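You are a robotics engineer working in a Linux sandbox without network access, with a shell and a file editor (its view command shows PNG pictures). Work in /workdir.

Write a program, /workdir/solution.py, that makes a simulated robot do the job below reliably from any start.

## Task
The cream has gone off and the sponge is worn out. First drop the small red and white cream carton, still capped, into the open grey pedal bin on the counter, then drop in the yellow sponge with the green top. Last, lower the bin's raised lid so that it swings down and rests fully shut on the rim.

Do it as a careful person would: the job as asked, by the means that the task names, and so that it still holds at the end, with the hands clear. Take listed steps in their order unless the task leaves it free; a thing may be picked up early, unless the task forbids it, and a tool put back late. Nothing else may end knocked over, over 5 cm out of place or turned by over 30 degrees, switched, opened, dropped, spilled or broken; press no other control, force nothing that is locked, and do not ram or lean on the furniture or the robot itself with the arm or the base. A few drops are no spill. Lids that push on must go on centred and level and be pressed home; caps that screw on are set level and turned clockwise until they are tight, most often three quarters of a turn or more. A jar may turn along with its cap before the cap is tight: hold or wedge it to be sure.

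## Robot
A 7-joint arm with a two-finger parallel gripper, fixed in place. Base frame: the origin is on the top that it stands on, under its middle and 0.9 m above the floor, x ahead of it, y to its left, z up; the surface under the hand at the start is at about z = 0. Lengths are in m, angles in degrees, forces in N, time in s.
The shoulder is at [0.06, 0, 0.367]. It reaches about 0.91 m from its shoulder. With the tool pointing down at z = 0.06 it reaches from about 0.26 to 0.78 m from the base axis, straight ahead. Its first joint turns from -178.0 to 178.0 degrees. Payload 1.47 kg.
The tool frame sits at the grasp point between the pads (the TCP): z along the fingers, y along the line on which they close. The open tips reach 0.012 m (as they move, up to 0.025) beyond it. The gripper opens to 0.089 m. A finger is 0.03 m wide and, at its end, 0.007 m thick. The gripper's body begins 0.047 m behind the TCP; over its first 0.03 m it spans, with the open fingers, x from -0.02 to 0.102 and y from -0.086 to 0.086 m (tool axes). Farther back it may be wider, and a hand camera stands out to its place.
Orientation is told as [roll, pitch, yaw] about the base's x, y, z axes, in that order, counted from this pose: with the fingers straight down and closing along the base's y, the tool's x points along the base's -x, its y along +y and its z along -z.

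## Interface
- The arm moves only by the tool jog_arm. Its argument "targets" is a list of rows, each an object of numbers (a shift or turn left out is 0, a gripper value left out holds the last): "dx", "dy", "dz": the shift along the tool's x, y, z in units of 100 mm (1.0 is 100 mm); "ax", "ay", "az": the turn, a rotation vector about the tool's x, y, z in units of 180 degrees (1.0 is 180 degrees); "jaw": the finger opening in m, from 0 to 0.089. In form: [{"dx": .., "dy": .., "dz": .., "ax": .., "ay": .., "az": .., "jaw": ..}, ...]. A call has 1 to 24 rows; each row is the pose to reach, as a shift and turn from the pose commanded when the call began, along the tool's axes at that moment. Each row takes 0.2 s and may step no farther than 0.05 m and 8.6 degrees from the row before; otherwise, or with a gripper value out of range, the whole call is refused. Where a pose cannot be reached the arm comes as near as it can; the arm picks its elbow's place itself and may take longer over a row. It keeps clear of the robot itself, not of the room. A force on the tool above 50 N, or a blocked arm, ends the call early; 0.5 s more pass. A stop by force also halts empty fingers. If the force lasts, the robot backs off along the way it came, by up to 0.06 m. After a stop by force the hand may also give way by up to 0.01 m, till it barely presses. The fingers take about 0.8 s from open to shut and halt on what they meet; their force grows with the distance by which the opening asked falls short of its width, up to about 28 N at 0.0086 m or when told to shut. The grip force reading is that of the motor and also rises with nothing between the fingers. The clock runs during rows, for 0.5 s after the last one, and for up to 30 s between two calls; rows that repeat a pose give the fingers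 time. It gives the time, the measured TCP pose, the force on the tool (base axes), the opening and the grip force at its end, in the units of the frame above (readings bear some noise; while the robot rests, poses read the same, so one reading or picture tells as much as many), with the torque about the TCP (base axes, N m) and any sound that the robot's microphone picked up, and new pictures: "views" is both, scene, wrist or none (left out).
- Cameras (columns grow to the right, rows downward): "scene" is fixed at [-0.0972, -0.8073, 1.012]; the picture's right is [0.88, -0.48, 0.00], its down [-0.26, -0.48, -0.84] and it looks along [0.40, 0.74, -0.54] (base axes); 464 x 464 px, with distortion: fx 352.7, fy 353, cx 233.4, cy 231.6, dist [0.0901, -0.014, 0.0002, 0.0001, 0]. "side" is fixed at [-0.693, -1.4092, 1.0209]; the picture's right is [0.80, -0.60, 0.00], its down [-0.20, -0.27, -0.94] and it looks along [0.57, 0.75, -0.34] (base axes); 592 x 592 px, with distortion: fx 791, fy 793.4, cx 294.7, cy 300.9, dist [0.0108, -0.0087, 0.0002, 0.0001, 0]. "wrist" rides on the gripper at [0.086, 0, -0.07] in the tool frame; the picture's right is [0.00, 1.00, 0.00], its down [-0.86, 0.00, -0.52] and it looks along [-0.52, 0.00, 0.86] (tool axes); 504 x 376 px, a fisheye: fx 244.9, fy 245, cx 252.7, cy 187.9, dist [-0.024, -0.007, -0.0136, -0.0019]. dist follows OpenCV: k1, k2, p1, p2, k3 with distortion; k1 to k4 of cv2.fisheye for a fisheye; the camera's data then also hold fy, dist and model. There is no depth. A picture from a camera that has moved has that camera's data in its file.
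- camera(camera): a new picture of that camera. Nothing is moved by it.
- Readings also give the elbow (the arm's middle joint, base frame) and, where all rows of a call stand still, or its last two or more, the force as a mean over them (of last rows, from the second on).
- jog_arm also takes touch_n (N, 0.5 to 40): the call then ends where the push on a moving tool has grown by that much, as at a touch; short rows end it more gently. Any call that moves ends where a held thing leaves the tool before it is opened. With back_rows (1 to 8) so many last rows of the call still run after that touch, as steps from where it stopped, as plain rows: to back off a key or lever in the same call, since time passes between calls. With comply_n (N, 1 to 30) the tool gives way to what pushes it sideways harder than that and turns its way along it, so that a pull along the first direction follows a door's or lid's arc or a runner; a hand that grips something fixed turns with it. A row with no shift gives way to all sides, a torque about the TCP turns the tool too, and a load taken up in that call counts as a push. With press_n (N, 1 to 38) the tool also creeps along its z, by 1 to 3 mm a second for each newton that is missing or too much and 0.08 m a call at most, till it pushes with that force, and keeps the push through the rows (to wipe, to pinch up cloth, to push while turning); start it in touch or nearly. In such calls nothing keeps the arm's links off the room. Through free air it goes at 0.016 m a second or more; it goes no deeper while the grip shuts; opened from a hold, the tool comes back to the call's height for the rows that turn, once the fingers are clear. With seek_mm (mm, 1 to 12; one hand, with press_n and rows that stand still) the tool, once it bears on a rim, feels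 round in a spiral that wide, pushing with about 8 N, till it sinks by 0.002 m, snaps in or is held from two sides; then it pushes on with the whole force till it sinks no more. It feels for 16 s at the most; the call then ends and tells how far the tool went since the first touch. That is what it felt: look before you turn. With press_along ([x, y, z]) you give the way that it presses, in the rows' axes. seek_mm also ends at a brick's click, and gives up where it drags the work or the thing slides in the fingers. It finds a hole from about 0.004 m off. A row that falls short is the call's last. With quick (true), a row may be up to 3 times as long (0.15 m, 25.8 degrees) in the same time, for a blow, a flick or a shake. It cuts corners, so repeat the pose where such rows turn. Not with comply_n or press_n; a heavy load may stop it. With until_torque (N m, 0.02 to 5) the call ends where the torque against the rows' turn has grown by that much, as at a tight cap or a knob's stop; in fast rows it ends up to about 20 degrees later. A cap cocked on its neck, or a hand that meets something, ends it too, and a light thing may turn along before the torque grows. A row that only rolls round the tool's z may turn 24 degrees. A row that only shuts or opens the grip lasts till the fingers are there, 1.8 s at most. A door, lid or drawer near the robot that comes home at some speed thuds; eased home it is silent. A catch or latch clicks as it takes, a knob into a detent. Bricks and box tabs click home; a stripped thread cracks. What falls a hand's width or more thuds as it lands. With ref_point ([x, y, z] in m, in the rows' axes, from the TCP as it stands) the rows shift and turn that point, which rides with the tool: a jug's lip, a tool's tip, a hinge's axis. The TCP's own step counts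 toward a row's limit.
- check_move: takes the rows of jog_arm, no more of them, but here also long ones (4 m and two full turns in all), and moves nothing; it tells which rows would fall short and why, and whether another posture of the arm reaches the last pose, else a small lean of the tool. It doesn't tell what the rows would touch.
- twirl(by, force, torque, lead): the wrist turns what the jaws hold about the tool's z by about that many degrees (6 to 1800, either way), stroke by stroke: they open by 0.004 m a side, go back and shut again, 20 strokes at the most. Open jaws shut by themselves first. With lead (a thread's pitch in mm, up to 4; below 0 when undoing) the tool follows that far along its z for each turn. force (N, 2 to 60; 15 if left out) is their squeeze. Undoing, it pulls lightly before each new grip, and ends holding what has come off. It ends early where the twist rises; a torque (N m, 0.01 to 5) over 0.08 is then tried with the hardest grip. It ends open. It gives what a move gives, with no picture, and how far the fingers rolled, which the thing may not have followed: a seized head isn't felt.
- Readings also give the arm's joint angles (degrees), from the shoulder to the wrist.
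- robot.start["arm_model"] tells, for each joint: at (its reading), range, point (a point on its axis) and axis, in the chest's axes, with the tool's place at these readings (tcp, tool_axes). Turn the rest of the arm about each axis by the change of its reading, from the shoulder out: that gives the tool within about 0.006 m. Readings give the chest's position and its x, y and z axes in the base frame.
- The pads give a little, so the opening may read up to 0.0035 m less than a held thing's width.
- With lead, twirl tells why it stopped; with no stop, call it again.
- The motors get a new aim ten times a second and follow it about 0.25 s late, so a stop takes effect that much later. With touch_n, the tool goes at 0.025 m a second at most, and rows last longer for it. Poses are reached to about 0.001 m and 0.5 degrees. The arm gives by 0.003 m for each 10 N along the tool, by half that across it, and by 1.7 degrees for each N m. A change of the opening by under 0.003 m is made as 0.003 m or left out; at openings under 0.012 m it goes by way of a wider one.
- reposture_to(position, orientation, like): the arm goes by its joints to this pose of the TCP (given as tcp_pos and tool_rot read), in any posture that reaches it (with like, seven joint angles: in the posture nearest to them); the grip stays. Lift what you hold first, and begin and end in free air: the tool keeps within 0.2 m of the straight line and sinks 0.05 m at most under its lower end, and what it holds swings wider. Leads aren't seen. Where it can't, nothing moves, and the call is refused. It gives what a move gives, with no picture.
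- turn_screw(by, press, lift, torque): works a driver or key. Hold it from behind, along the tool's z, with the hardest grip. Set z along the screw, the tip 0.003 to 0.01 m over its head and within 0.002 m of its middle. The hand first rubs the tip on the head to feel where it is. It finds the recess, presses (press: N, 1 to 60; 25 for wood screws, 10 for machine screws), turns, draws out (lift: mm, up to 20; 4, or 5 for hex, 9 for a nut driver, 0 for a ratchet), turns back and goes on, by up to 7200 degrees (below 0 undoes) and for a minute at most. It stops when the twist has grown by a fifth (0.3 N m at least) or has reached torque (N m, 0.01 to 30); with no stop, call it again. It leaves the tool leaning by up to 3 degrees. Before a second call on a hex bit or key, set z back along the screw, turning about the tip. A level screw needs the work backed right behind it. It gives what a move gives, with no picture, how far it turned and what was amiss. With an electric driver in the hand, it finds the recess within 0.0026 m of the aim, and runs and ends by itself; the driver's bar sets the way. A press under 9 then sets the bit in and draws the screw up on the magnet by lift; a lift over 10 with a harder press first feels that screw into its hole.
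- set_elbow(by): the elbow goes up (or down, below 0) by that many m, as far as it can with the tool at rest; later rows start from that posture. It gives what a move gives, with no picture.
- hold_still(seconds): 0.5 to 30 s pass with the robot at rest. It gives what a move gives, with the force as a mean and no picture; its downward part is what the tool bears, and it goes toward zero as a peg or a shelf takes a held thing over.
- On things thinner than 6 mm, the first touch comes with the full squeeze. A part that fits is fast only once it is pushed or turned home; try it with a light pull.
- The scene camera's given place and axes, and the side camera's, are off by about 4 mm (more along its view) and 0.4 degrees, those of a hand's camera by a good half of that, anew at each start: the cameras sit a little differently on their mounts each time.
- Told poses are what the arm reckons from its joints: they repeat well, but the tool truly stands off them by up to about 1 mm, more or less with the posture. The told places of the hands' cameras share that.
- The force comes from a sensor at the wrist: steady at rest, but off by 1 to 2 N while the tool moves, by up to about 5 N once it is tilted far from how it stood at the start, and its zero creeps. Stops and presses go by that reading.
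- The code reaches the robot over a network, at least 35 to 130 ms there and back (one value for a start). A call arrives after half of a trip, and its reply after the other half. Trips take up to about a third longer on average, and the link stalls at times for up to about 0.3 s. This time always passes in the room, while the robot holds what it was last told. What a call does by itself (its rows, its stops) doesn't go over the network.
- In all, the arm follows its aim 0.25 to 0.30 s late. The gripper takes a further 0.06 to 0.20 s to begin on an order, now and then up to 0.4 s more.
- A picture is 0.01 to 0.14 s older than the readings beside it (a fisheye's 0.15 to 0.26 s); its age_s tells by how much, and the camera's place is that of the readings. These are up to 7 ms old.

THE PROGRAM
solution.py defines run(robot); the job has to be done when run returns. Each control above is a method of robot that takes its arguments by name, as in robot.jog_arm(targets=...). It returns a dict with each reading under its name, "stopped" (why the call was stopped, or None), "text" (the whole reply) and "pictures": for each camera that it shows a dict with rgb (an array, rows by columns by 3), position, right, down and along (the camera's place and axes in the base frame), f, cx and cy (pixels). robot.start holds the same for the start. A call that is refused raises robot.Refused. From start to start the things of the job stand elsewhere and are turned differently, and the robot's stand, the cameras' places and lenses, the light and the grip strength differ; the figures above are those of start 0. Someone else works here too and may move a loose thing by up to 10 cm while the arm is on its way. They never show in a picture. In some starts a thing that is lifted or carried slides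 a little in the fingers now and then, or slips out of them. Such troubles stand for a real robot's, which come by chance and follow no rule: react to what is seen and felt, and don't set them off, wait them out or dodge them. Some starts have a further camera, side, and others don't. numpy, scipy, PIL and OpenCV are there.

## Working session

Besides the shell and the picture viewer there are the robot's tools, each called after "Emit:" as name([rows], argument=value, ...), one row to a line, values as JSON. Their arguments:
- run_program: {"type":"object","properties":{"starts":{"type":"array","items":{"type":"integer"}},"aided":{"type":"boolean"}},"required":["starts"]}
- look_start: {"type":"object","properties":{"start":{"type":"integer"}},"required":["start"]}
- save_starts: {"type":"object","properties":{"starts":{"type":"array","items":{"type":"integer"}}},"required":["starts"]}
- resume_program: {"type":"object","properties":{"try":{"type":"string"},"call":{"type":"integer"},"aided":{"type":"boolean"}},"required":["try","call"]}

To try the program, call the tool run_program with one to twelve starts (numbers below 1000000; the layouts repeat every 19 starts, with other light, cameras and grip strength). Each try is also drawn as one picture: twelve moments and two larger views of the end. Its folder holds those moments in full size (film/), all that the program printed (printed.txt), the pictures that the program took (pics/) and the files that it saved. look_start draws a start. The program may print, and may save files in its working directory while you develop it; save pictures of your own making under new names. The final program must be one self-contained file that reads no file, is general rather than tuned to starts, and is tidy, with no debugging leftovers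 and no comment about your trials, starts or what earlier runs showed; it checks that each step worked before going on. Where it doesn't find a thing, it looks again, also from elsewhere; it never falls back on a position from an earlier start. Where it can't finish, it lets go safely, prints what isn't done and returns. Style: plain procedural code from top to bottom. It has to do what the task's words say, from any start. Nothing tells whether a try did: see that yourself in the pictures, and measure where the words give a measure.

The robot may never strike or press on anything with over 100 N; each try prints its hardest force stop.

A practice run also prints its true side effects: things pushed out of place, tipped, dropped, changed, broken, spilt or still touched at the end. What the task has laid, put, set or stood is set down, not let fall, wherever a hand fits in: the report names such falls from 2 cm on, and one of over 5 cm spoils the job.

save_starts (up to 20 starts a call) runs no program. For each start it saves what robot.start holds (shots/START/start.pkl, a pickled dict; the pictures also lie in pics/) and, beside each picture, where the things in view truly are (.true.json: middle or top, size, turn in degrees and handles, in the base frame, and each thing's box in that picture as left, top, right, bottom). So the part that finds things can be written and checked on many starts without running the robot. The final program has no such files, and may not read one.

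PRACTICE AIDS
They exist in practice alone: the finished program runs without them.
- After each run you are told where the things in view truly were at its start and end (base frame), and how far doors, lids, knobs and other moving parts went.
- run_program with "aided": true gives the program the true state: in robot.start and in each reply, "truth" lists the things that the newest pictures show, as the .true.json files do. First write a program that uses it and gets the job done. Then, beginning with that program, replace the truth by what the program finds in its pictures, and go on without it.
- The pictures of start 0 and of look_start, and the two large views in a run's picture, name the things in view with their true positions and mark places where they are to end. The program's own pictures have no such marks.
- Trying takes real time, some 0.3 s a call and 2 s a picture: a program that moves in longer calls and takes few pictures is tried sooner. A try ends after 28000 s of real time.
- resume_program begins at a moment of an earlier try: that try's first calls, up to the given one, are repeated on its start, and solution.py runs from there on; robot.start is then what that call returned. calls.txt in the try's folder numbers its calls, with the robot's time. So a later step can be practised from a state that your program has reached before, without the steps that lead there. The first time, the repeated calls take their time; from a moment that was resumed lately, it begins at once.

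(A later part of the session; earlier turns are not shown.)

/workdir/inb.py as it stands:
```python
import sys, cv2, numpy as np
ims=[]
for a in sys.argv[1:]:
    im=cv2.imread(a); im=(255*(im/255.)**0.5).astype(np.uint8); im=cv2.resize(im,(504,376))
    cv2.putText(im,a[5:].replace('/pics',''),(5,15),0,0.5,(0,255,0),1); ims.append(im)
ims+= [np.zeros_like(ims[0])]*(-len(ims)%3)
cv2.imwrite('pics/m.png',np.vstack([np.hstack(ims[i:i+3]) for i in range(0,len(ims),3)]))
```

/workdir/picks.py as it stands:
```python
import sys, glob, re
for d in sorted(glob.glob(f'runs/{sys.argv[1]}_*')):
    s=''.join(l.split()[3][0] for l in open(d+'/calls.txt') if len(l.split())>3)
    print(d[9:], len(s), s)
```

View /workdir/pics/m.png

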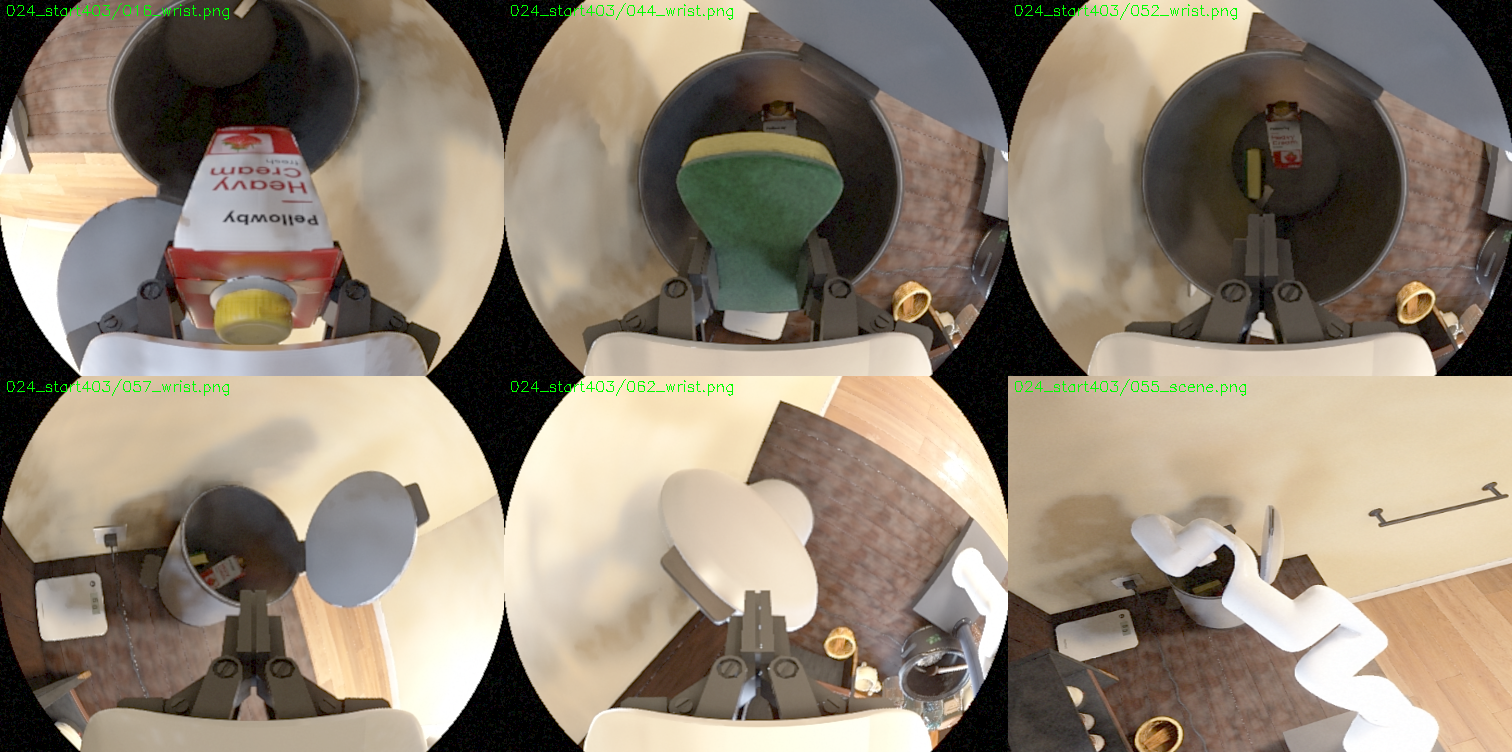

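Emit:
run_program(starts=[412,413,414,415,416,417,418,419,420,421,422,423])

```text
start 412: the program ran to its end; ended at 146 s after 53 calls; force stops 0; side effects: none; picture: runs/025_start412/film.png
truly, at the start (base frame, m): heavy cream carton middle [0.165, -0.197, 0.067], turned -97.0 degrees; pedal bin middle [0.228, -0.529, 0.173], turned 91.0 degrees; sponge middle [0.009, -0.273, 0.016]; pedal bin lid middle [0.08, -0.533, 0.474], turned to 94.0 degrees (shut 0.0, open 94.0); lid middle [0.6, -0.246, 0.357], turned -82.0 degrees; cinnamon jar middle [0.6, -0.246, 0.312], turned -82.0 degrees
truly, at the end (base frame, m): heavy cream carton middle [0.205, -0.541, 0.091], turned -134.0 degrees; pedal bin middle [0.228, -0.529, 0.173], turned 91.0 degrees; sponge middle [0.271, -0.559, 0.042]; pedal bin lid middle [0.229, -0.529, 0.363], turned to -0.0 degrees (shut 0.0, open 94.0); lid middle [0.612, -0.305, 0.357], turned -82.0 degrees; lid middle [0.6, -0.246, 0.357], turned -82.0 degrees
truly, parts that move: pedal bin lid turns from 0 (shut) to 94 (open) degrees: 94 at the start, -0 to 94 on the way, -0 at the end; dish cupboard drawer slides from 0 (shut) to 465 (open) mm: -0 at the start, -0 to -0 on the way, -0 at the end; pedal turns from 0 (shut) to 6 (open) degrees: -0 at the start, -0 to -0 on the way, -0 at the end; slow cooker dial turns from 0 (shut) to 180 (open) degrees: 0 at the start, 0 to 0 on the way, 0 at the end; dial turns from 0 (shut) to 355 (open) degrees: 0 at the start, 0 to 0 on the way, 0 at the end
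The carton and the sponge are in the bin and its lid is shut.

start 413: the program ran to its end; ended at 140 s after 53 calls; force stops 0; side effects: none; picture: runs/025_start413/film.png
truly, at the start (base frame, m): heavy cream carton middle [0.327, -0.317, 0.067], turned 161.0 degrees; pedal bin middle [0.226, -0.536, 0.173], turned 170.0 degrees; sponge middle [0.098, -0.275, 0.016]; pedal bin lid middle [0.2, -0.682, 0.474], turned to 94.0 degrees (shut 0.0, open 94.0); lid middle [0.6, -0.196, 0.357], turned -82.0 degrees; cinnamon jar middle [0.6, -0.196, 0.312], turned -82.0 degrees; lid middle [0.612, -0.255, 0.357], turned -82.0 degrees
truly, at the end (base frame, m): heavy cream carton middle [0.184, -0.577, 0.09], turned 45.0 degrees; pedal bin middle [0.226, -0.536, 0.173], turned 170.0 degrees; sponge middle [0.277, -0.514, 0.04]; pedal bin lid middle [0.226, -0.535, 0.363], turned to -0.0 degrees (shut 0.0, open 94.0)
truly, parts that move: pedal bin lid turns from 0 (shut) to 94 (open) degrees: 94 at the start, -0 to 94 on the way, -0 at the end; dial turns from 0 (shut) to 355 (open) degrees: 0 at the start, 0 to 0 on the way, 0 at the end; pedal turns from 0 (shut) to 6 (open) degrees: -0 at the start, -0 to -0 on the way, -0 at the end; dish cupboard drawer slides from 0 (shut) to 465 (open) mm: -0 at the start, -0 to -0 on the way, -0 at the end
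The carton and the sponge are in the bin and its lid is shut.

start 414: the program ran to its end; ended at 129 s after 52 calls; force stops 0; side effects: none; picture: runs/025_start414/film.png
truly, at the start (base frame, m): heavy cream carton middle [0.23, -0.27, 0.067], turned -139.0 degrees; pedal bin middle [0.201, -0.678, 0.173], turned 85.0 degrees; sponge middle [-0.006, -0.319, 0.016]; pedal bin lid middle [0.054, -0.666, 0.474], turned to 94.0 degrees (shut 0.0, open 94.0); lid middle [0.6, -0.296, 0.357], turned -82.0 degrees
truly, at the end (base frame, m): heavy cream carton middle [0.189, -0.688, 0.091], turned -107.0 degrees; pedal bin middle [0.201, -0.678, 0.173], turned 85.0 degrees; sponge middle [0.191, -0.609, 0.068]; pedal bin lid middle [0.202, -0.678, 0.363], turned to -0.0 degrees (shut 0.0, open 94.0)
truly, parts that move: pedal bin lid turns from 0 (shut) to 94 (open) degrees: 94 at the start, -0 to 94 on the way, -0 at the end; slow cooker dial turns from 0 (shut) to 180 (open) degrees: 0 at the start, 0 to 0 on the way, 0 at the end; dish cupboard drawer slides from 0 (shut) to 465 (open) mm: -0 at the start, -0 to -0 on the way, -0 at the end; dial turns from 0 (shut) to 355 (open) degrees: 0 at the start, 0 to 0 on the way, 0 at the end; pedal turns from 0 (shut) to 6 (open) degrees: -0 at the start, -0 to -0 on the way, -0 at the end
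The carton and the sponge are in the bin and its lid is shut.

start 415: the program ran to its end; ended at 150 s after 61 calls; force stops 0; side effects: none; picture: runs/025_start415/film.png
truly, at the start (base frame, m): heavy cream carton middle [0.173, -0.344, 0.067], turned -176.0 degrees; pedal bin middle [0.194, -0.641, 0.173], turned -175.0 degrees; sponge middle [-0.014, -0.534, 0.016]; pedal bin lid middle [0.207, -0.788, 0.474], turned to 94.0 degrees (shut 0.0, open 94.0); lid middle [0.6, -0.296, 0.357], turned -82.0 degrees
truly, at the end (base frame, m): heavy cream carton middle [0.202, -0.662, 0.091], turned 36.0 degrees; pedal bin middle [0.192, -0.641, 0.173], turned -174.0 degrees; sponge middle [0.176, -0.588, 0.04]; pedal bin lid middle [0.192, -0.64, 0.363], turned to -0.0 degrees (shut 0.0, open 94.0); lid middle [0.6, -0.296, 0.357], turned -82.0 degrees; lid middle [0.612, -0.355, 0.357], turned -82.0 degrees; cinnamon jar middle [0.6, -0.296, 0.312], turned -82.0 degrees; nutmeg jar middle [0.612, -0.355, 0.312], turned -82.0 degrees; dial middle [0.626, -0.424, 0.31], turned to 0.0 degrees (shut 0.0, open 355.0); kitchen timer middle [0.626, -0.424, 0.279], turned -80.0 degrees; black spice shelf middle [0.611, -0.337, 0.23], turned -78.0 degrees; lid middle [0.202, -0.662, 0.155], turned 36.0 degrees
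truly, parts that move: pedal bin lid turns from 0 (shut) to 94 (open) degrees: 94 at the start, -0 to 94 on the way, -0 at the end; dial turns from 0 (shut) to 355 (open) degrees: 0 at the start, 0 to 0 on the way, 0 at the end; pedal turns from 0 (shut) to 6 (open) degrees: -0 at the start, -0 to -0 on the way, -0 at the end; dish cupboard drawer slides from 0 (shut) to 465 (open) mm: -0 at the start, -0 to -0 on the way, -0 at the end
The carton and the sponge are in the bin and its lid is shut.

start 416: the program ran to its end; ended at 143 s after 54 calls; force stops 0; side effects: none; picture: runs/025_start416/film.png
truly, at the start (base frame, m): heavy cream carton middle [0.049, 0.255, 0.067], turned 68.0 degrees; pedal bin middle [0.188, 0.492, 0.173], turned 26.0 degrees; sponge middle [0.323, 0.179, 0.016]; pedal bin lid middle [0.123, 0.625, 0.474], turned to 94.0 degrees (shut 0.0, open 94.0)
truly, at the end (base frame, m): heavy cream carton middle [0.131, 0.512, 0.091], turned -16.0 degrees; pedal bin middle [0.188, 0.492, 0.173], turned 26.0 degrees; sponge middle [0.259, 0.477, 0.07]; pedal bin lid middle [0.189, 0.491, 0.363], turned to -0.0 degrees (shut 0.0, open 94.0)
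truly, parts that move: pedal bin lid turns from 0 (shut) to 94 (open) degrees: 94 at the start, -0 to 94 on the way, -0 at the end; pedal turns from 0 (shut) to 6 (open) degrees: -0 at the start, -0 to -0 on the way, -0 at the end; dish cupboard drawer slides from 0 (shut) to 465 (open) mm: -0 at the start, -0 to -0 on the way, -0 at the end; slow cooker dial turns from 0 (shut) to 180 (open) degrees: 0 at the start, 0 to 0 on the way, 0 at the end; dial turns from 0 (shut) to 355 (open) degrees: 0 at the start, 0 to 0 on the way, 0 at the end
The carton and the sponge are in the bin and its lid is shut.

start 417: the program ran to its end; ended at 133 s after 50 calls; force stops 0; side effects: none; picture: runs/025_start417/film.png
truly, at the start (base frame, m): heavy cream carton middle [0.182, -0.413, 0.067], turned -178.0 degrees; pedal bin middle [0.133, -0.656, 0.173], turned -94.0 degrees; sponge middle [0.052, -0.288, 0.016]; pedal bin lid middle [0.281, -0.666, 0.474], turned to 94.0 degrees (shut 0.0, open 94.0); lid middle [0.6, -0.246, 0.357], turned -82.0 degrees; cinnamon jar middle [0.6, -0.246, 0.312], turned -82.0 degrees; lid middle [0.612, -0.305, 0.357], turned -82.0 degrees
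truly, at the end (base frame, m): heavy cream carton middle [0.134, -0.714, 0.089], turned -91.0 degrees; pedal bin middle [0.133, -0.656, 0.173], turned -94.0 degrees; sponge middle [0.149, -0.581, 0.072]; pedal bin lid middle [0.132, -0.656, 0.363], turned to -0.0 degrees (shut 0.0, open 94.0)
truly, parts that move: pedal bin lid turns from 0 (shut) to 94 (open) degrees: 94 at the start, -0 to 94 on the way, -0 at the end; pedal turns from 0 (shut) to 6 (open) degrees: -0 at the start, -0 to -0 on the way, -0 at the end; dish cupboard drawer slides from 0 (shut) to 465 (open) mm: -0 at the start, -0 to -0 on the way, -0 at the end; dial turns from 0 (shut) to 355 (open) degrees: 0 at the start, 0 to 0 on the way, 0 at the end
The carton and the sponge are in the bin and its lid is shut.

start 418: the program ran to its end; ended at 148 s after 64 calls; force stops 0; side effects: none; picture: runs/025_start418/film.png
truly, at the start (base frame, m): heavy cream carton middle [0.382, 0.088, 0.067], turned -10.0 degrees; pedal bin middle [0.471, -0.15, 0.173], turned 59.0 degrees; sponge middle [0.151, -0.247, 0.016]; pedal bin lid middle [0.344, -0.074, 0.474], turned to 94.0 degrees (shut 0.0, open 94.0); lid middle [0.528, 0.321, 0.357], turned -37.0 degrees; lid middle [0.578, 0.288, 0.357], turned -37.0 degrees; cinnamon jar middle [0.528, 0.321, 0.312], turned -37.0 degrees; nutmeg jar middle [0.578, 0.288, 0.312], turned -37.0 degrees
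truly, at the end (base frame, m): heavy cream carton middle [0.466, -0.09, 0.09], turned -88.0 degrees; pedal bin middle [0.471, -0.15, 0.173], turned 59.0 degrees; sponge middle [0.503, -0.184, 0.058]; pedal bin lid middle [0.472, -0.15, 0.363], turned to -0.0 degrees (shut 0.0, open 94.0)
truly, parts that move: pedal bin lid turns from 0 (shut) to 94 (open) degrees: 94 at the start, -0 to 94 on the way, -0 at the end; dial turns from 0 (shut) to 355 (open) degrees: 0 at the start, 0 to 0 on the way, 0 at the end; dish cupboard drawer slides from 0 (shut) to 465 (open) mm: -0 at the start, -0 to -0 on the way, -0 at the end; pedal turns from 0 (shut) to 6 (open) degrees: -0 at the start, -0 to -0 on the way, -0 at the end
The carton and the sponge are in the bin and its lid is shut.

start 419: the program ran to its end; ended at 140 s after 53 calls; force stops 0; side effects: none; picture: runs/025_start419/film.png
truly, at the start (base frame, m): heavy cream carton middle [0.15, -0.182, 0.067], turned 168.0 degrees; pedal bin middle [0.266, -0.522, 0.173], turned 90.0 degrees; sponge middle [0.029, -0.59, 0.016]; pedal bin lid middle [0.118, -0.521, 0.474], turned to 94.0 degrees (shut 0.0, open 94.0); lid middle [0.6, -0.246, 0.357], turned -82.0 degrees; cinnamon jar middle [0.6, -0.246, 0.312], turned -82.0 degrees
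truly, at the end (base frame, m): heavy cream carton middle [0.253, -0.537, 0.091], turned 125.0 degrees; pedal bin middle [0.266, -0.522, 0.173], turned 90.0 degrees; sponge middle [0.28, -0.462, 0.069]; pedal bin lid middle [0.267, -0.522, 0.363], turned to -0.0 degrees (shut 0.0, open 94.0); lid middle [0.612, -0.305, 0.357], turned -82.0 degrees; lid middle [0.6, -0.246, 0.357], turned -82.0 degrees; nutmeg jar middle [0.612, -0.305, 0.312], turned -82.0 degrees; cinnamon jar middle [0.6, -0.246, 0.312], turned -82.0 degrees; dial middle [0.626, -0.374, 0.31], turned to 0.0 degrees (shut 0.0, open 355.0)
truly, parts that move: pedal bin lid turns from 0 (shut) to 94 (open) degrees: 94 at the start, -0 to 94 on the way, -0 at the end; dial turns from 0 (shut) to 355 (open) degrees: 0 at the start, 0 to 0 on the way, 0 at the end; slow cooker dial turns from 0 (shut) to 180 (open) degrees: 0 at the start, 0 to 0 on the way, 0 at the end; dish cupboard drawer slides from 0 (shut) to 465 (open) mm: -0 at the start, -0 to -0 on the way, -0 at the end; pedal turns from 0 (shut) to 6 (open) degrees: -0 at the start, -0 to -0 on the way, -0 at the end
The carton and the sponge are in the bin and its lid is shut.

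start 420: the program ran to its end; ended at 153 s after 55 calls; force stops 0; side effects: none; picture: runs/025_start420/film.png
truly, at the start (base frame, m): heavy cream carton middle [0.248, 0.314, 0.067], turned -162.0 degrees; pedal bin middle [0.478, 0.219, 0.173], turned 89.0 degrees; sponge middle [0.362, -0.033, 0.016]; pedal bin lid middle [0.33, 0.222, 0.474], turned to 94.0 degrees (shut 0.0, open 94.0)
truly, at the end (base frame, m): heavy cream carton middle [0.432, 0.248, 0.087], turned 141.0 degrees; pedal bin middle [0.478, 0.219, 0.173], turned 89.0 degrees; sponge middle [0.535, 0.192, 0.04]; pedal bin lid middle [0.479, 0.219, 0.363], turned to -0.0 degrees (shut 0.0, open 94.0)
truly, parts that move: pedal bin lid turns from 0 (shut) to 94 (open) degrees: 94 at the start, -0 to 94 on the way, -0 at the end; dial turns from 0 (shut) to 355 (open) degrees: 0 at the start, 0 to 0 on the way, 0 at the end; dish cupboard drawer slides from 0 (shut) to 465 (open) mm: -0 at the start, -0 to -0 on the way, -0 at the end; pedal turns from 0 (shut) to 6 (open) degrees: -0 at the start, -0 to -0 on the way, -0 at the end
The carton and the sponge are in the bin and its lid is shut.

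start 421: the program ran to its end; ended at 126 s after 51 calls; force stops 0; side effects: none; picture: runs/025_start421/film.png
truly, at the start (base frame, m): heavy cream carton middle [0.147, -0.205, 0.067], turned 153.0 degrees; pedal bin middle [0.198, -0.588, 0.173], turned 12.0 degrees; sponge middle [0.023, -0.212, 0.016]; pedal bin lid middle [0.167, -0.443, 0.474], turned to 94.0 degrees (shut 0.0, open 94.0); lid middle [0.6, -0.246, 0.357], turned -82.0 degrees; cinnamon jar middle [0.6, -0.246, 0.312], turned -82.0 degrees; lid middle [0.612, -0.305, 0.357], turned -82.0 degrees
truly, at the end (base frame, m): heavy cream carton middle [0.184, -0.592, 0.091], turned 51.0 degrees; pedal bin middle [0.198, -0.588, 0.173], turned 12.0 degrees; sponge middle [0.269, -0.584, 0.04]; pedal bin lid middle [0.198, -0.589, 0.363], turned to -0.0 degrees (shut 0.0, open 94.0)
truly, parts that move: pedal bin lid turns from 0 (shut) to 94 (open) degrees: 94 at the start, -0 to 94 on the way, -0 at the end; dial turns from 0 (shut) to 355 (open) degrees: 0 at the start, 0 to 0 on the way, 0 at the end; slow cooker dial turns from 0 (shut) to 180 (open) degrees: 0 at the start, 0 to 0 on the way, 0 at the end; pedal turns from 0 (shut) to 6 (open) degrees: -0 at the start, -0 to -0 on the way, -0 at the end
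The carton and the sponge are in the bin and its lid is shut.

start 422: the program ran to its end; ended at 134 s after 51 calls; force stops 0; side effects: none; picture: runs/025_start422/film.png
truly, at the start (base frame, m): heavy cream carton middle [0.375, 0.133, 0.067], turned -12.0 degrees; pedal bin middle [0.661, 0.215, 0.173], turned 159.0 degrees; sponge middle [0.531, -0.009, 0.016]; pedal bin lid middle [0.608, 0.077, 0.474], turned to 94.0 degrees (shut 0.0, open 94.0); lid middle [0.375, 0.133, 0.131], turned -12.0 degrees; slow cooker dial middle [-0.15, 0.204, 0.043], turned to 0.0 degrees (shut 0.0, open 180.0)
truly, at the end (base frame, m): heavy cream carton middle [0.679, 0.219, 0.091], turned -11.0 degrees; pedal bin middle [0.661, 0.215, 0.173], turned 159.0 degrees; sponge middle [0.632, 0.155, 0.04]; pedal bin lid middle [0.661, 0.216, 0.363], turned to -0.0 degrees (shut 0.0, open 94.0)
truly, parts that move: pedal bin lid turns from 0 (shut) to 94 (open) degrees: 94 at the start, -0 to 94 on the way, -0 at the end; slow cooker dial turns from 0 (shut) to 180 (open) degrees: 0 at the start, 0 to 0 on the way, 0 at the end; dial turns from 0 (shut) to 355 (open) degrees: 0 at the start, 0 to 0 on the way, 0 at the end; dish cupboard drawer slides from 0 (shut) to 465 (open) mm: -0 at the start, -0 to -0 on the way, -0 at the end; pedal turns from 0 (shut) to 6 (open) degrees: -0 at the start, -0 to -0 on the way, -0 at the end; kitchen scale tare button slides from 0 (shut) to 2 (open) mm: -0 at the start, -0 to -0 on the way, -0 at the end
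The carton and the sponge are in the bin and its lid is shut.

start 423: the program ran to its end; ended at 124 s after 49 calls; force stops 0; side effects: none; picture: runs/025_start423/film.png
truly, at the start (base frame, m): heavy cream carton middle [0.032, 0.339, 0.067], turned -2.0 degrees; pedal bin middle [0.335, 0.668, 0.173], turned -134.0 degrees; sponge middle [0.303, 0.167, 0.016]; pedal bin lid middle [0.442, 0.565, 0.474], turned to 94.0 degrees (shut 0.0, open 94.0)
truly, at the end (base frame, m): heavy cream carton middle [0.381, 0.702, 0.089], turned -138.0 degrees; pedal bin middle [0.335, 0.668, 0.173], turned -134.0 degrees; pedal bin lid middle [0.334, 0.668, 0.363], turned to -0.0 degrees (shut 0.0, open 94.0)
truly, parts that move: pedal bin lid turns from 0 (shut) to 94 (open) degrees: 94 at the start, -0 to 94 on the way, -0 at the end; slow cooker dial turns from 0 (shut) to 180 (open) degrees: 0 at the start, 0 to 0 on the way, 0 at the end; dish cupboard drawer slides from 0 (shut) to 465 (open) mm: -0 at the start, -0 to -0 on the way, -0 at the end; dial turns from 0 (shut) to 355 (open) degrees: 0 at the start, 0 to 0 on the way, 0 at the end; pedal turns from 0 (shut) to 6 (open) degrees: -0 at the start, -0 to -0 on the way, -0 at the end; kitchen scale tare button slides from 0 (shut) to 2 (open) mm: -0 at the start, -0 to -0 on the way, -0 at the end
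The carton and the sponge are in the bin and its lid is shut.
```

```bash
cd /workdir && python3 picks.py 025; ls runs/025_start423/pics | grep png | tr '\n' ' '; echo; ls runs/025_start418/pics | grep png | tr '\n' ' '; echo; python3 inb.py $(ls runs/025_start423/pics/*_wrist.png | tail -6)
```

```text
start412 53 rcrrcjjjjrrrccjjjjjrrrcjjjjrrrrccjjjjcrcjrrccjjjjcrrc
start413 53 rcrrcjjjjrrrccjjjjjrrrcrcjjjjrrrccjjjjcrcjrrccjjjjcrc
start414 52 rcrcjjjjrrrccjjjjjrrrrcjjjjrrrccjjjjcrcjrrccjjjjcrrc
start415 60 rcrcjjjjjcccrcjjjjrrrccjjjjjrrcjjjjrrccjjjjcrcjrrcjjjjjjjcrc
start416 54 rcrrcjjjjrrrccjjjjjrrcjjjjrrrccjjjjcrcjrrrrccjjjjcrrrc
start417 50 rcrrcjjjjrrrccjjjjjrrrcjjjjrrccjjjjcrcjrrccjjjjcrc
start418 64 rcrrrcjjjjjcccrcjjjjrrrrccjjjjjrrcjjjjrrrrccjjjjcrcjrrccjjjjcrrc
start419 53 rcrcjjjjrrrrccjjjjjrrrcjjjjrrrrccjjjjcrcjrrccjjjjcrrc
start420 55 rcrrrrrrrcjjjjrrrrrccjjjjjrrcjjjjrrccjjjjcrcjrccjjjjcrc
start421 51 rcrrcjjjjrrrrccjjjjjrrcjjjjrrrccjjjjcrcjrrccjjjjcrc
start422 51 rcrcjjjjrrccjjjjjrrrrcjjjjrrrrrccjjjjcrcjrccjjjjcrc
start423 49 rcrcjjjjrrccjjjjjrrrcjjjjrrrccjjjjcrcjrrccjjjjcrc
000_scene.png 000_side.png 000_wrist.png 003_wrist.png 006_wrist.png 015_wrist.png 016_scene.png 028_wrist.png 040_wrist.png 041_scene.png 048_scene.png 050_wrist.png 055_wrist.png 056_scene.png 062_scene.png 064_wrist.png 
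000_scene.png 000_side.png 000_wrist.png 003_wrist.png 008_wrist.png 016_wrist.png 017_scene.png 018_side.png 021_wrist.png 032_wrist.png 033_scene.png 044_wrist.png 055_wrist.png 056_scene.png 062_scene.png 064_wrist.png 069_wrist.png 070_scene.png 076_scene.png 079_wrist.png 
```

View /workdir/pics/m.png

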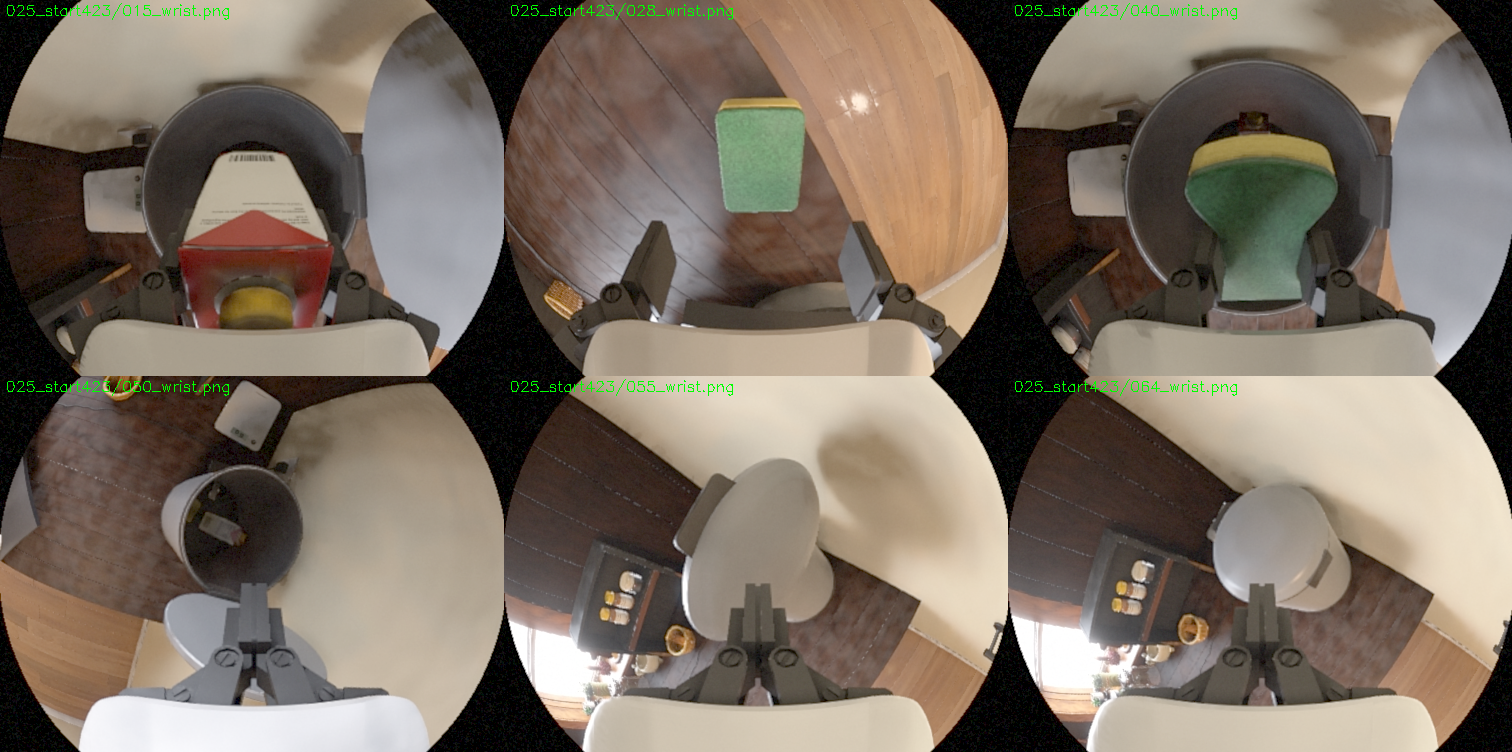

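View /workdir/runs/025_start418/film.png

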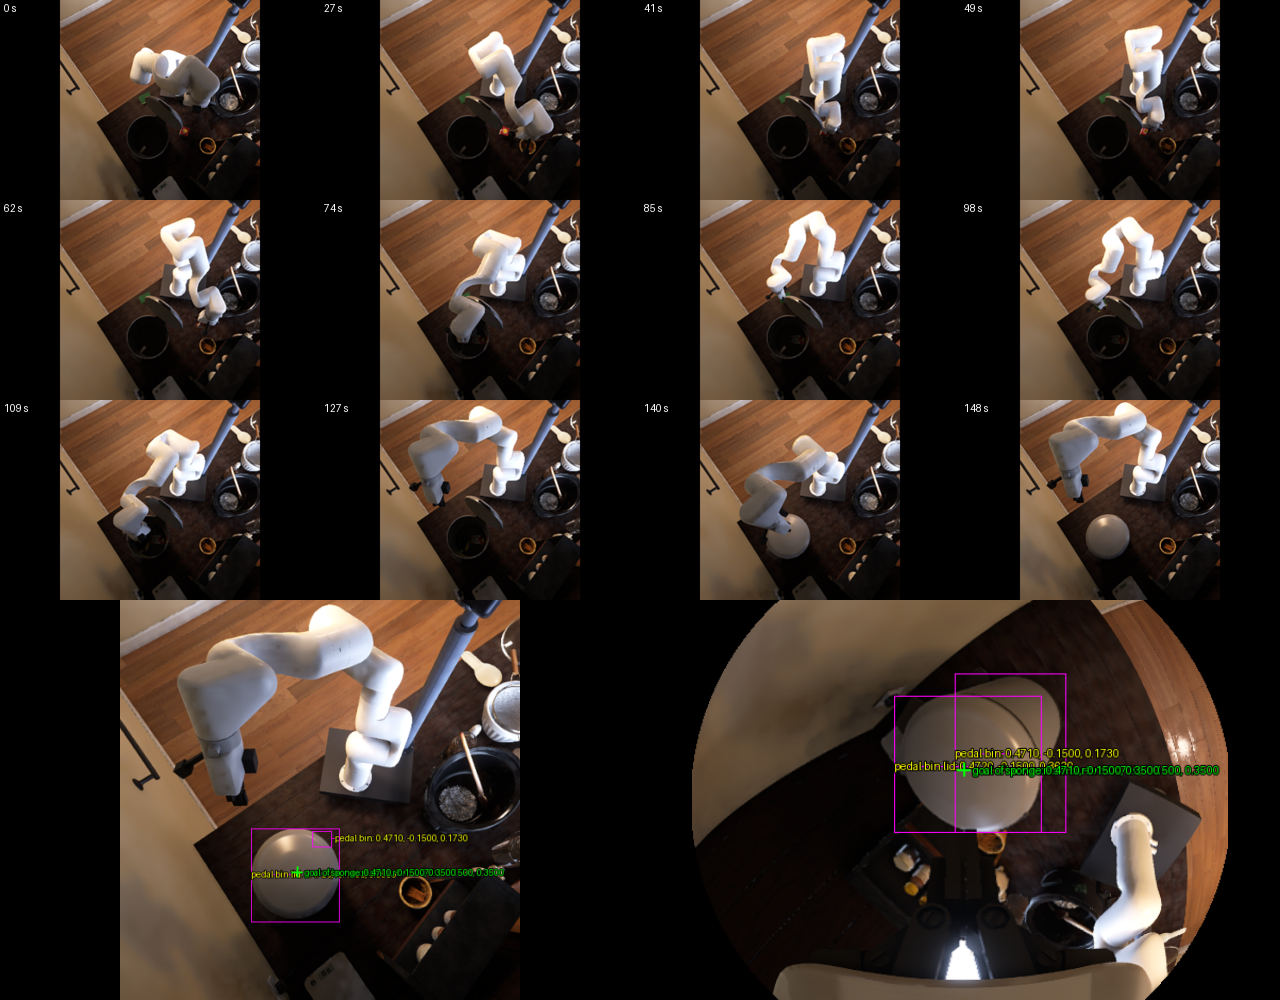

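```bash
cd /workdir && sed -n 1,24p runs/025_start418/calls.txt | cut -c1-200; echo; sed -n 1,22p runs/025_start415/calls.txt | cut -c1-200; echo ...; sed -n 44,62p runs/025_start415/calls.txt | cut -c1-200; ls runs/025_start415/pics | grep png | tr '\n' ' '; cat runs/025_start415/printed.txt; A=runs/025_start418/pics; python3 inb.py $A/008_wrist.png $A/016_wrist.png $A/021_wrist.png $(ls runs/025_start415/pics/*_wrist.png | sed -n 3,5p)
```

```text
1 13.6 s reposture_to
2 13.7 s camera
3 26.5 s reposture_to
4 28.1 s reposture_to
5 29.3 s reposture_to
6 29.4 s camera
7 31.3 s jog_arm
8 34.7 s jog_arm
9 37.3 s jog_arm
10 39.0 s jog_arm
11 41.0 s jog_arm
12 41.1 s camera
13 41.1 s camera
14 41.2 s camera
15 49.1 s reposture_to
16 49.2 s camera
17 51.2 s jog_arm
18 54.6 s jog_arm
19 56.5 s jog_arm
20 58.1 s jog_arm
21 62.3 s reposture_to
22 63.7 s reposture_to
23 65.8 s reposture_to
24 67.0 s reposture_to

1 11.9 s reposture_to
2 12.0 s camera
3 25.1 s reposture_to
4 25.2 s camera
5 27.2 s jog_arm
6 30.6 s jog_arm
7 32.4 s jog_arm
8 34.5 s jog_arm
9 37.0 s jog_arm
10 37.0 s camera
11 37.1 s camera
12 37.2 s camera
13 45.2 s reposture_to
14 45.3 s camera
15 47.2 s jog_arm
16 50.6 s jog_arm
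17 52.8 s jog_arm
18 54.4 s jog_arm
19 57.9 s reposture_to
20 59.2 s reposture_to
21 61.7 s reposture_to
22 61.8 s camera
...
44 109.8 s camera
45 112.7 s reposture_to
46 112.8 s camera
47 125.8 s jog_arm
48 127.4 s reposture_to
49 128.8 s reposture_to
50 128.8 s camera
51 130.3 s jog_arm
52 132.5 s jog_arm
53 134.1 s jog_arm
54 139.6 s jog_arm
55 142.6 s jog_arm
56 144.7 s jog_arm
57 146.1 s jog_arm
58 146.1 s camera
59 149.5 s reposture_to
60 149.5 s camera
000_scene.png 000_side.png 000_wrist.png 003_wrist.png 006_wrist.png 014_wrist.png 015_scene.png 016_side.png 019_wrist.png 029_wrist.png 030_scene.png 041_wrist.png 050_wrist.png 051_scene.png 057_scene.png 059_wrist.png 065_wrist.png 075_scene.png 077_wrist.png The carton and the sponge are in the bin and its lid is shut.
```

View /workdir/pics/m.png

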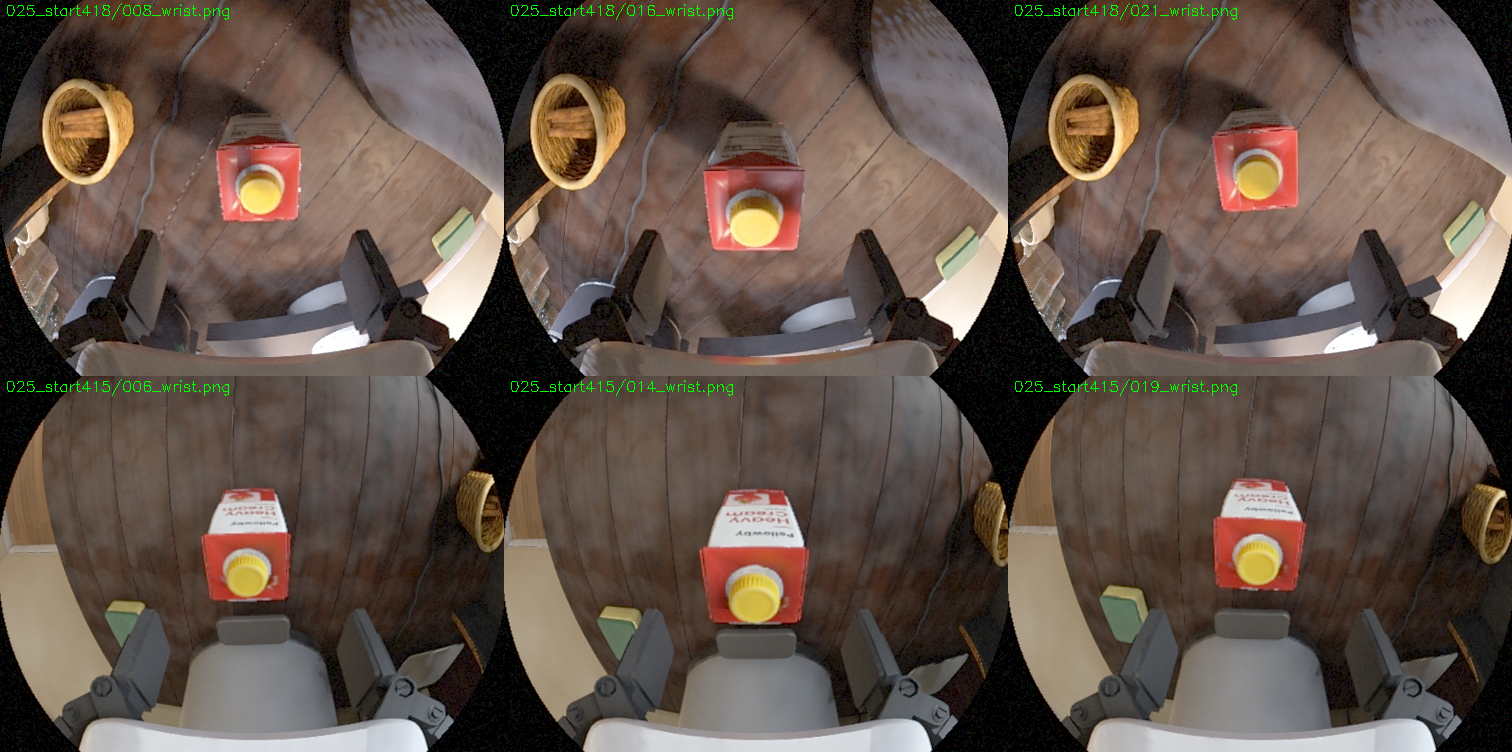

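```bash
cd /workdir && ls runs/024_start405/pics runs/024_start408/pics runs/025_start413/pics | grep -E "wrist.png|runs" | tr '\n' ' '; python3 inb.py $(ls runs/024_start405/pics/*_wrist.png | sed -n 2,4p) $(ls runs/024_start408/pics/*_wrist.png | sed -n 7,9p) $(ls runs/025_start413/pics/*_wrist.png | sed -n 4,6p); md5sum solution.py sol_024.py runs/025_start423/solution.py
```

```text
runs/024_start405/pics: 000_wrist.png 003_wrist.png 006_wrist.png 008_wrist.png 019_wrist.png 035_wrist.png 047_wrist.png 056_wrist.png 061_wrist.png 070_wrist.png runs/024_start408/pics: 000_wrist.png 007_wrist.png 013_wrist.png 026_wrist.png 031_wrist.png 043_wrist.png 054_wrist.png 058_wrist.png 060_wrist.png 070_wrist.png 079_wrist.png 084_wrist.png 093_wrist.png runs/025_start413/pics: 000_wrist.png 003_wrist.png 007_wrist.png 017_wrist.png 030_wrist.png 033_wrist.png 043_wrist.png 053_wrist.png 058_wrist.png 067_wrist.png ffb0f49226bc158ed6dc45cc8c5e1e53  solution.py
ffb0f49226bc158ed6dc45cc8c5e1e53  sol_024.py
ffb0f49226bc158ed6dc45cc8c5e1e53  runs/025_start423/solution.py
```

View /workdir/pics/m.png

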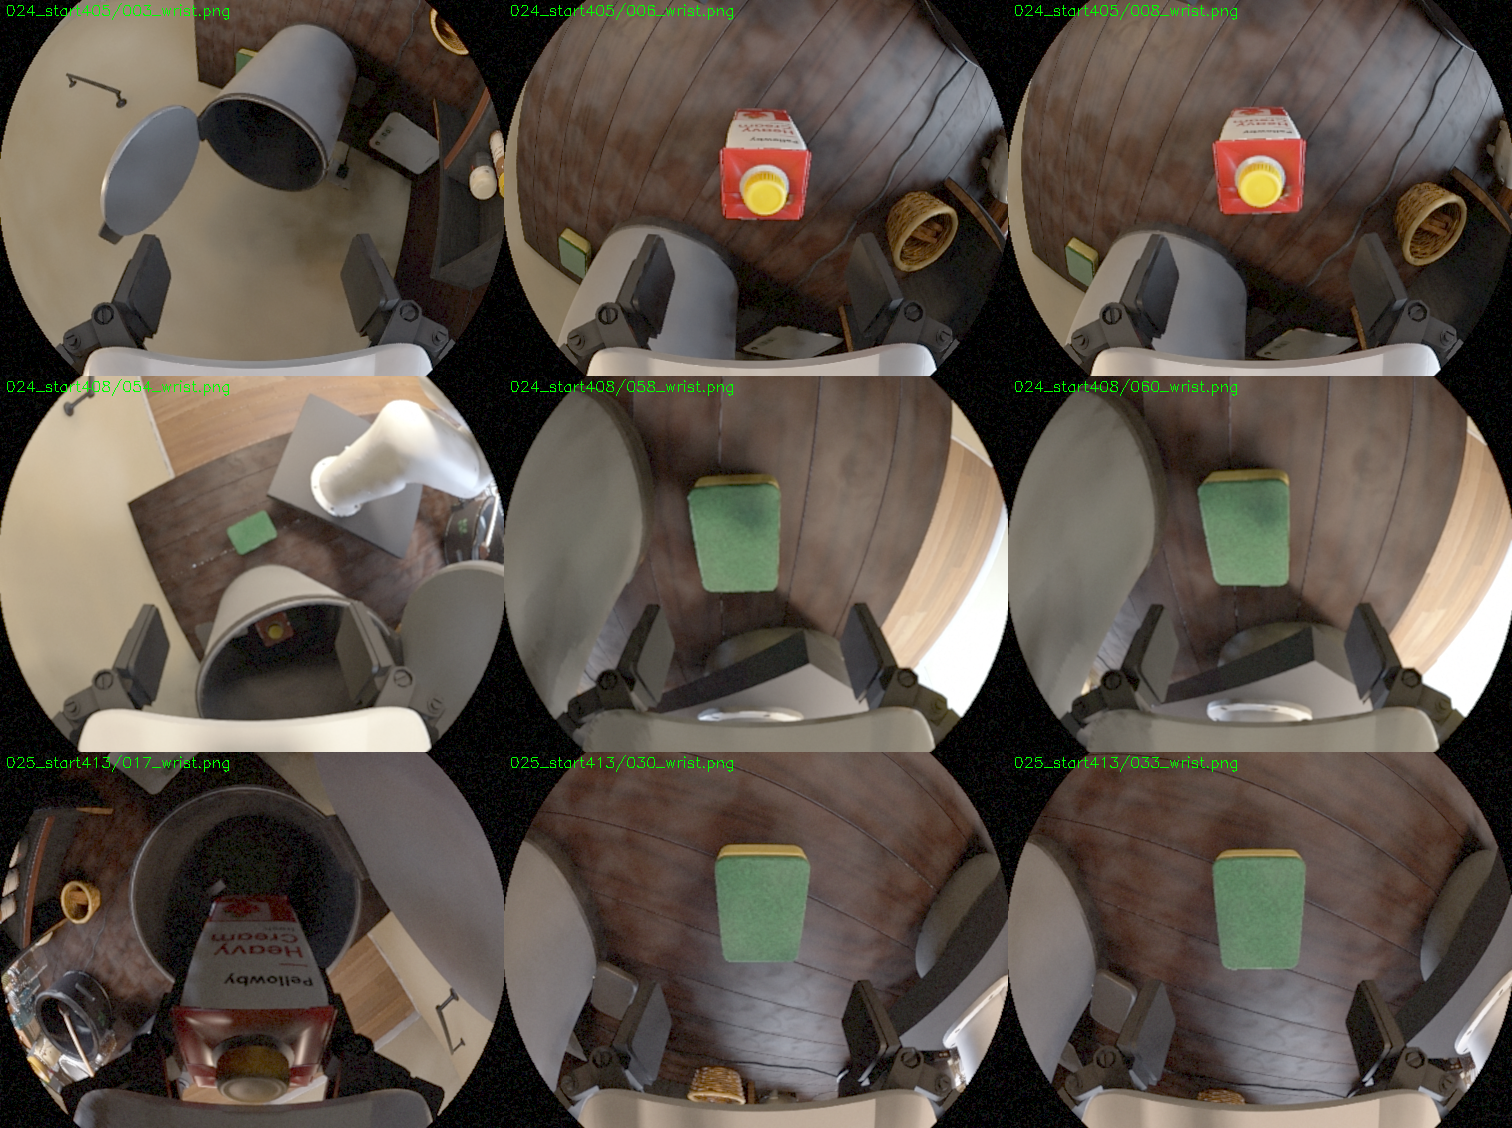

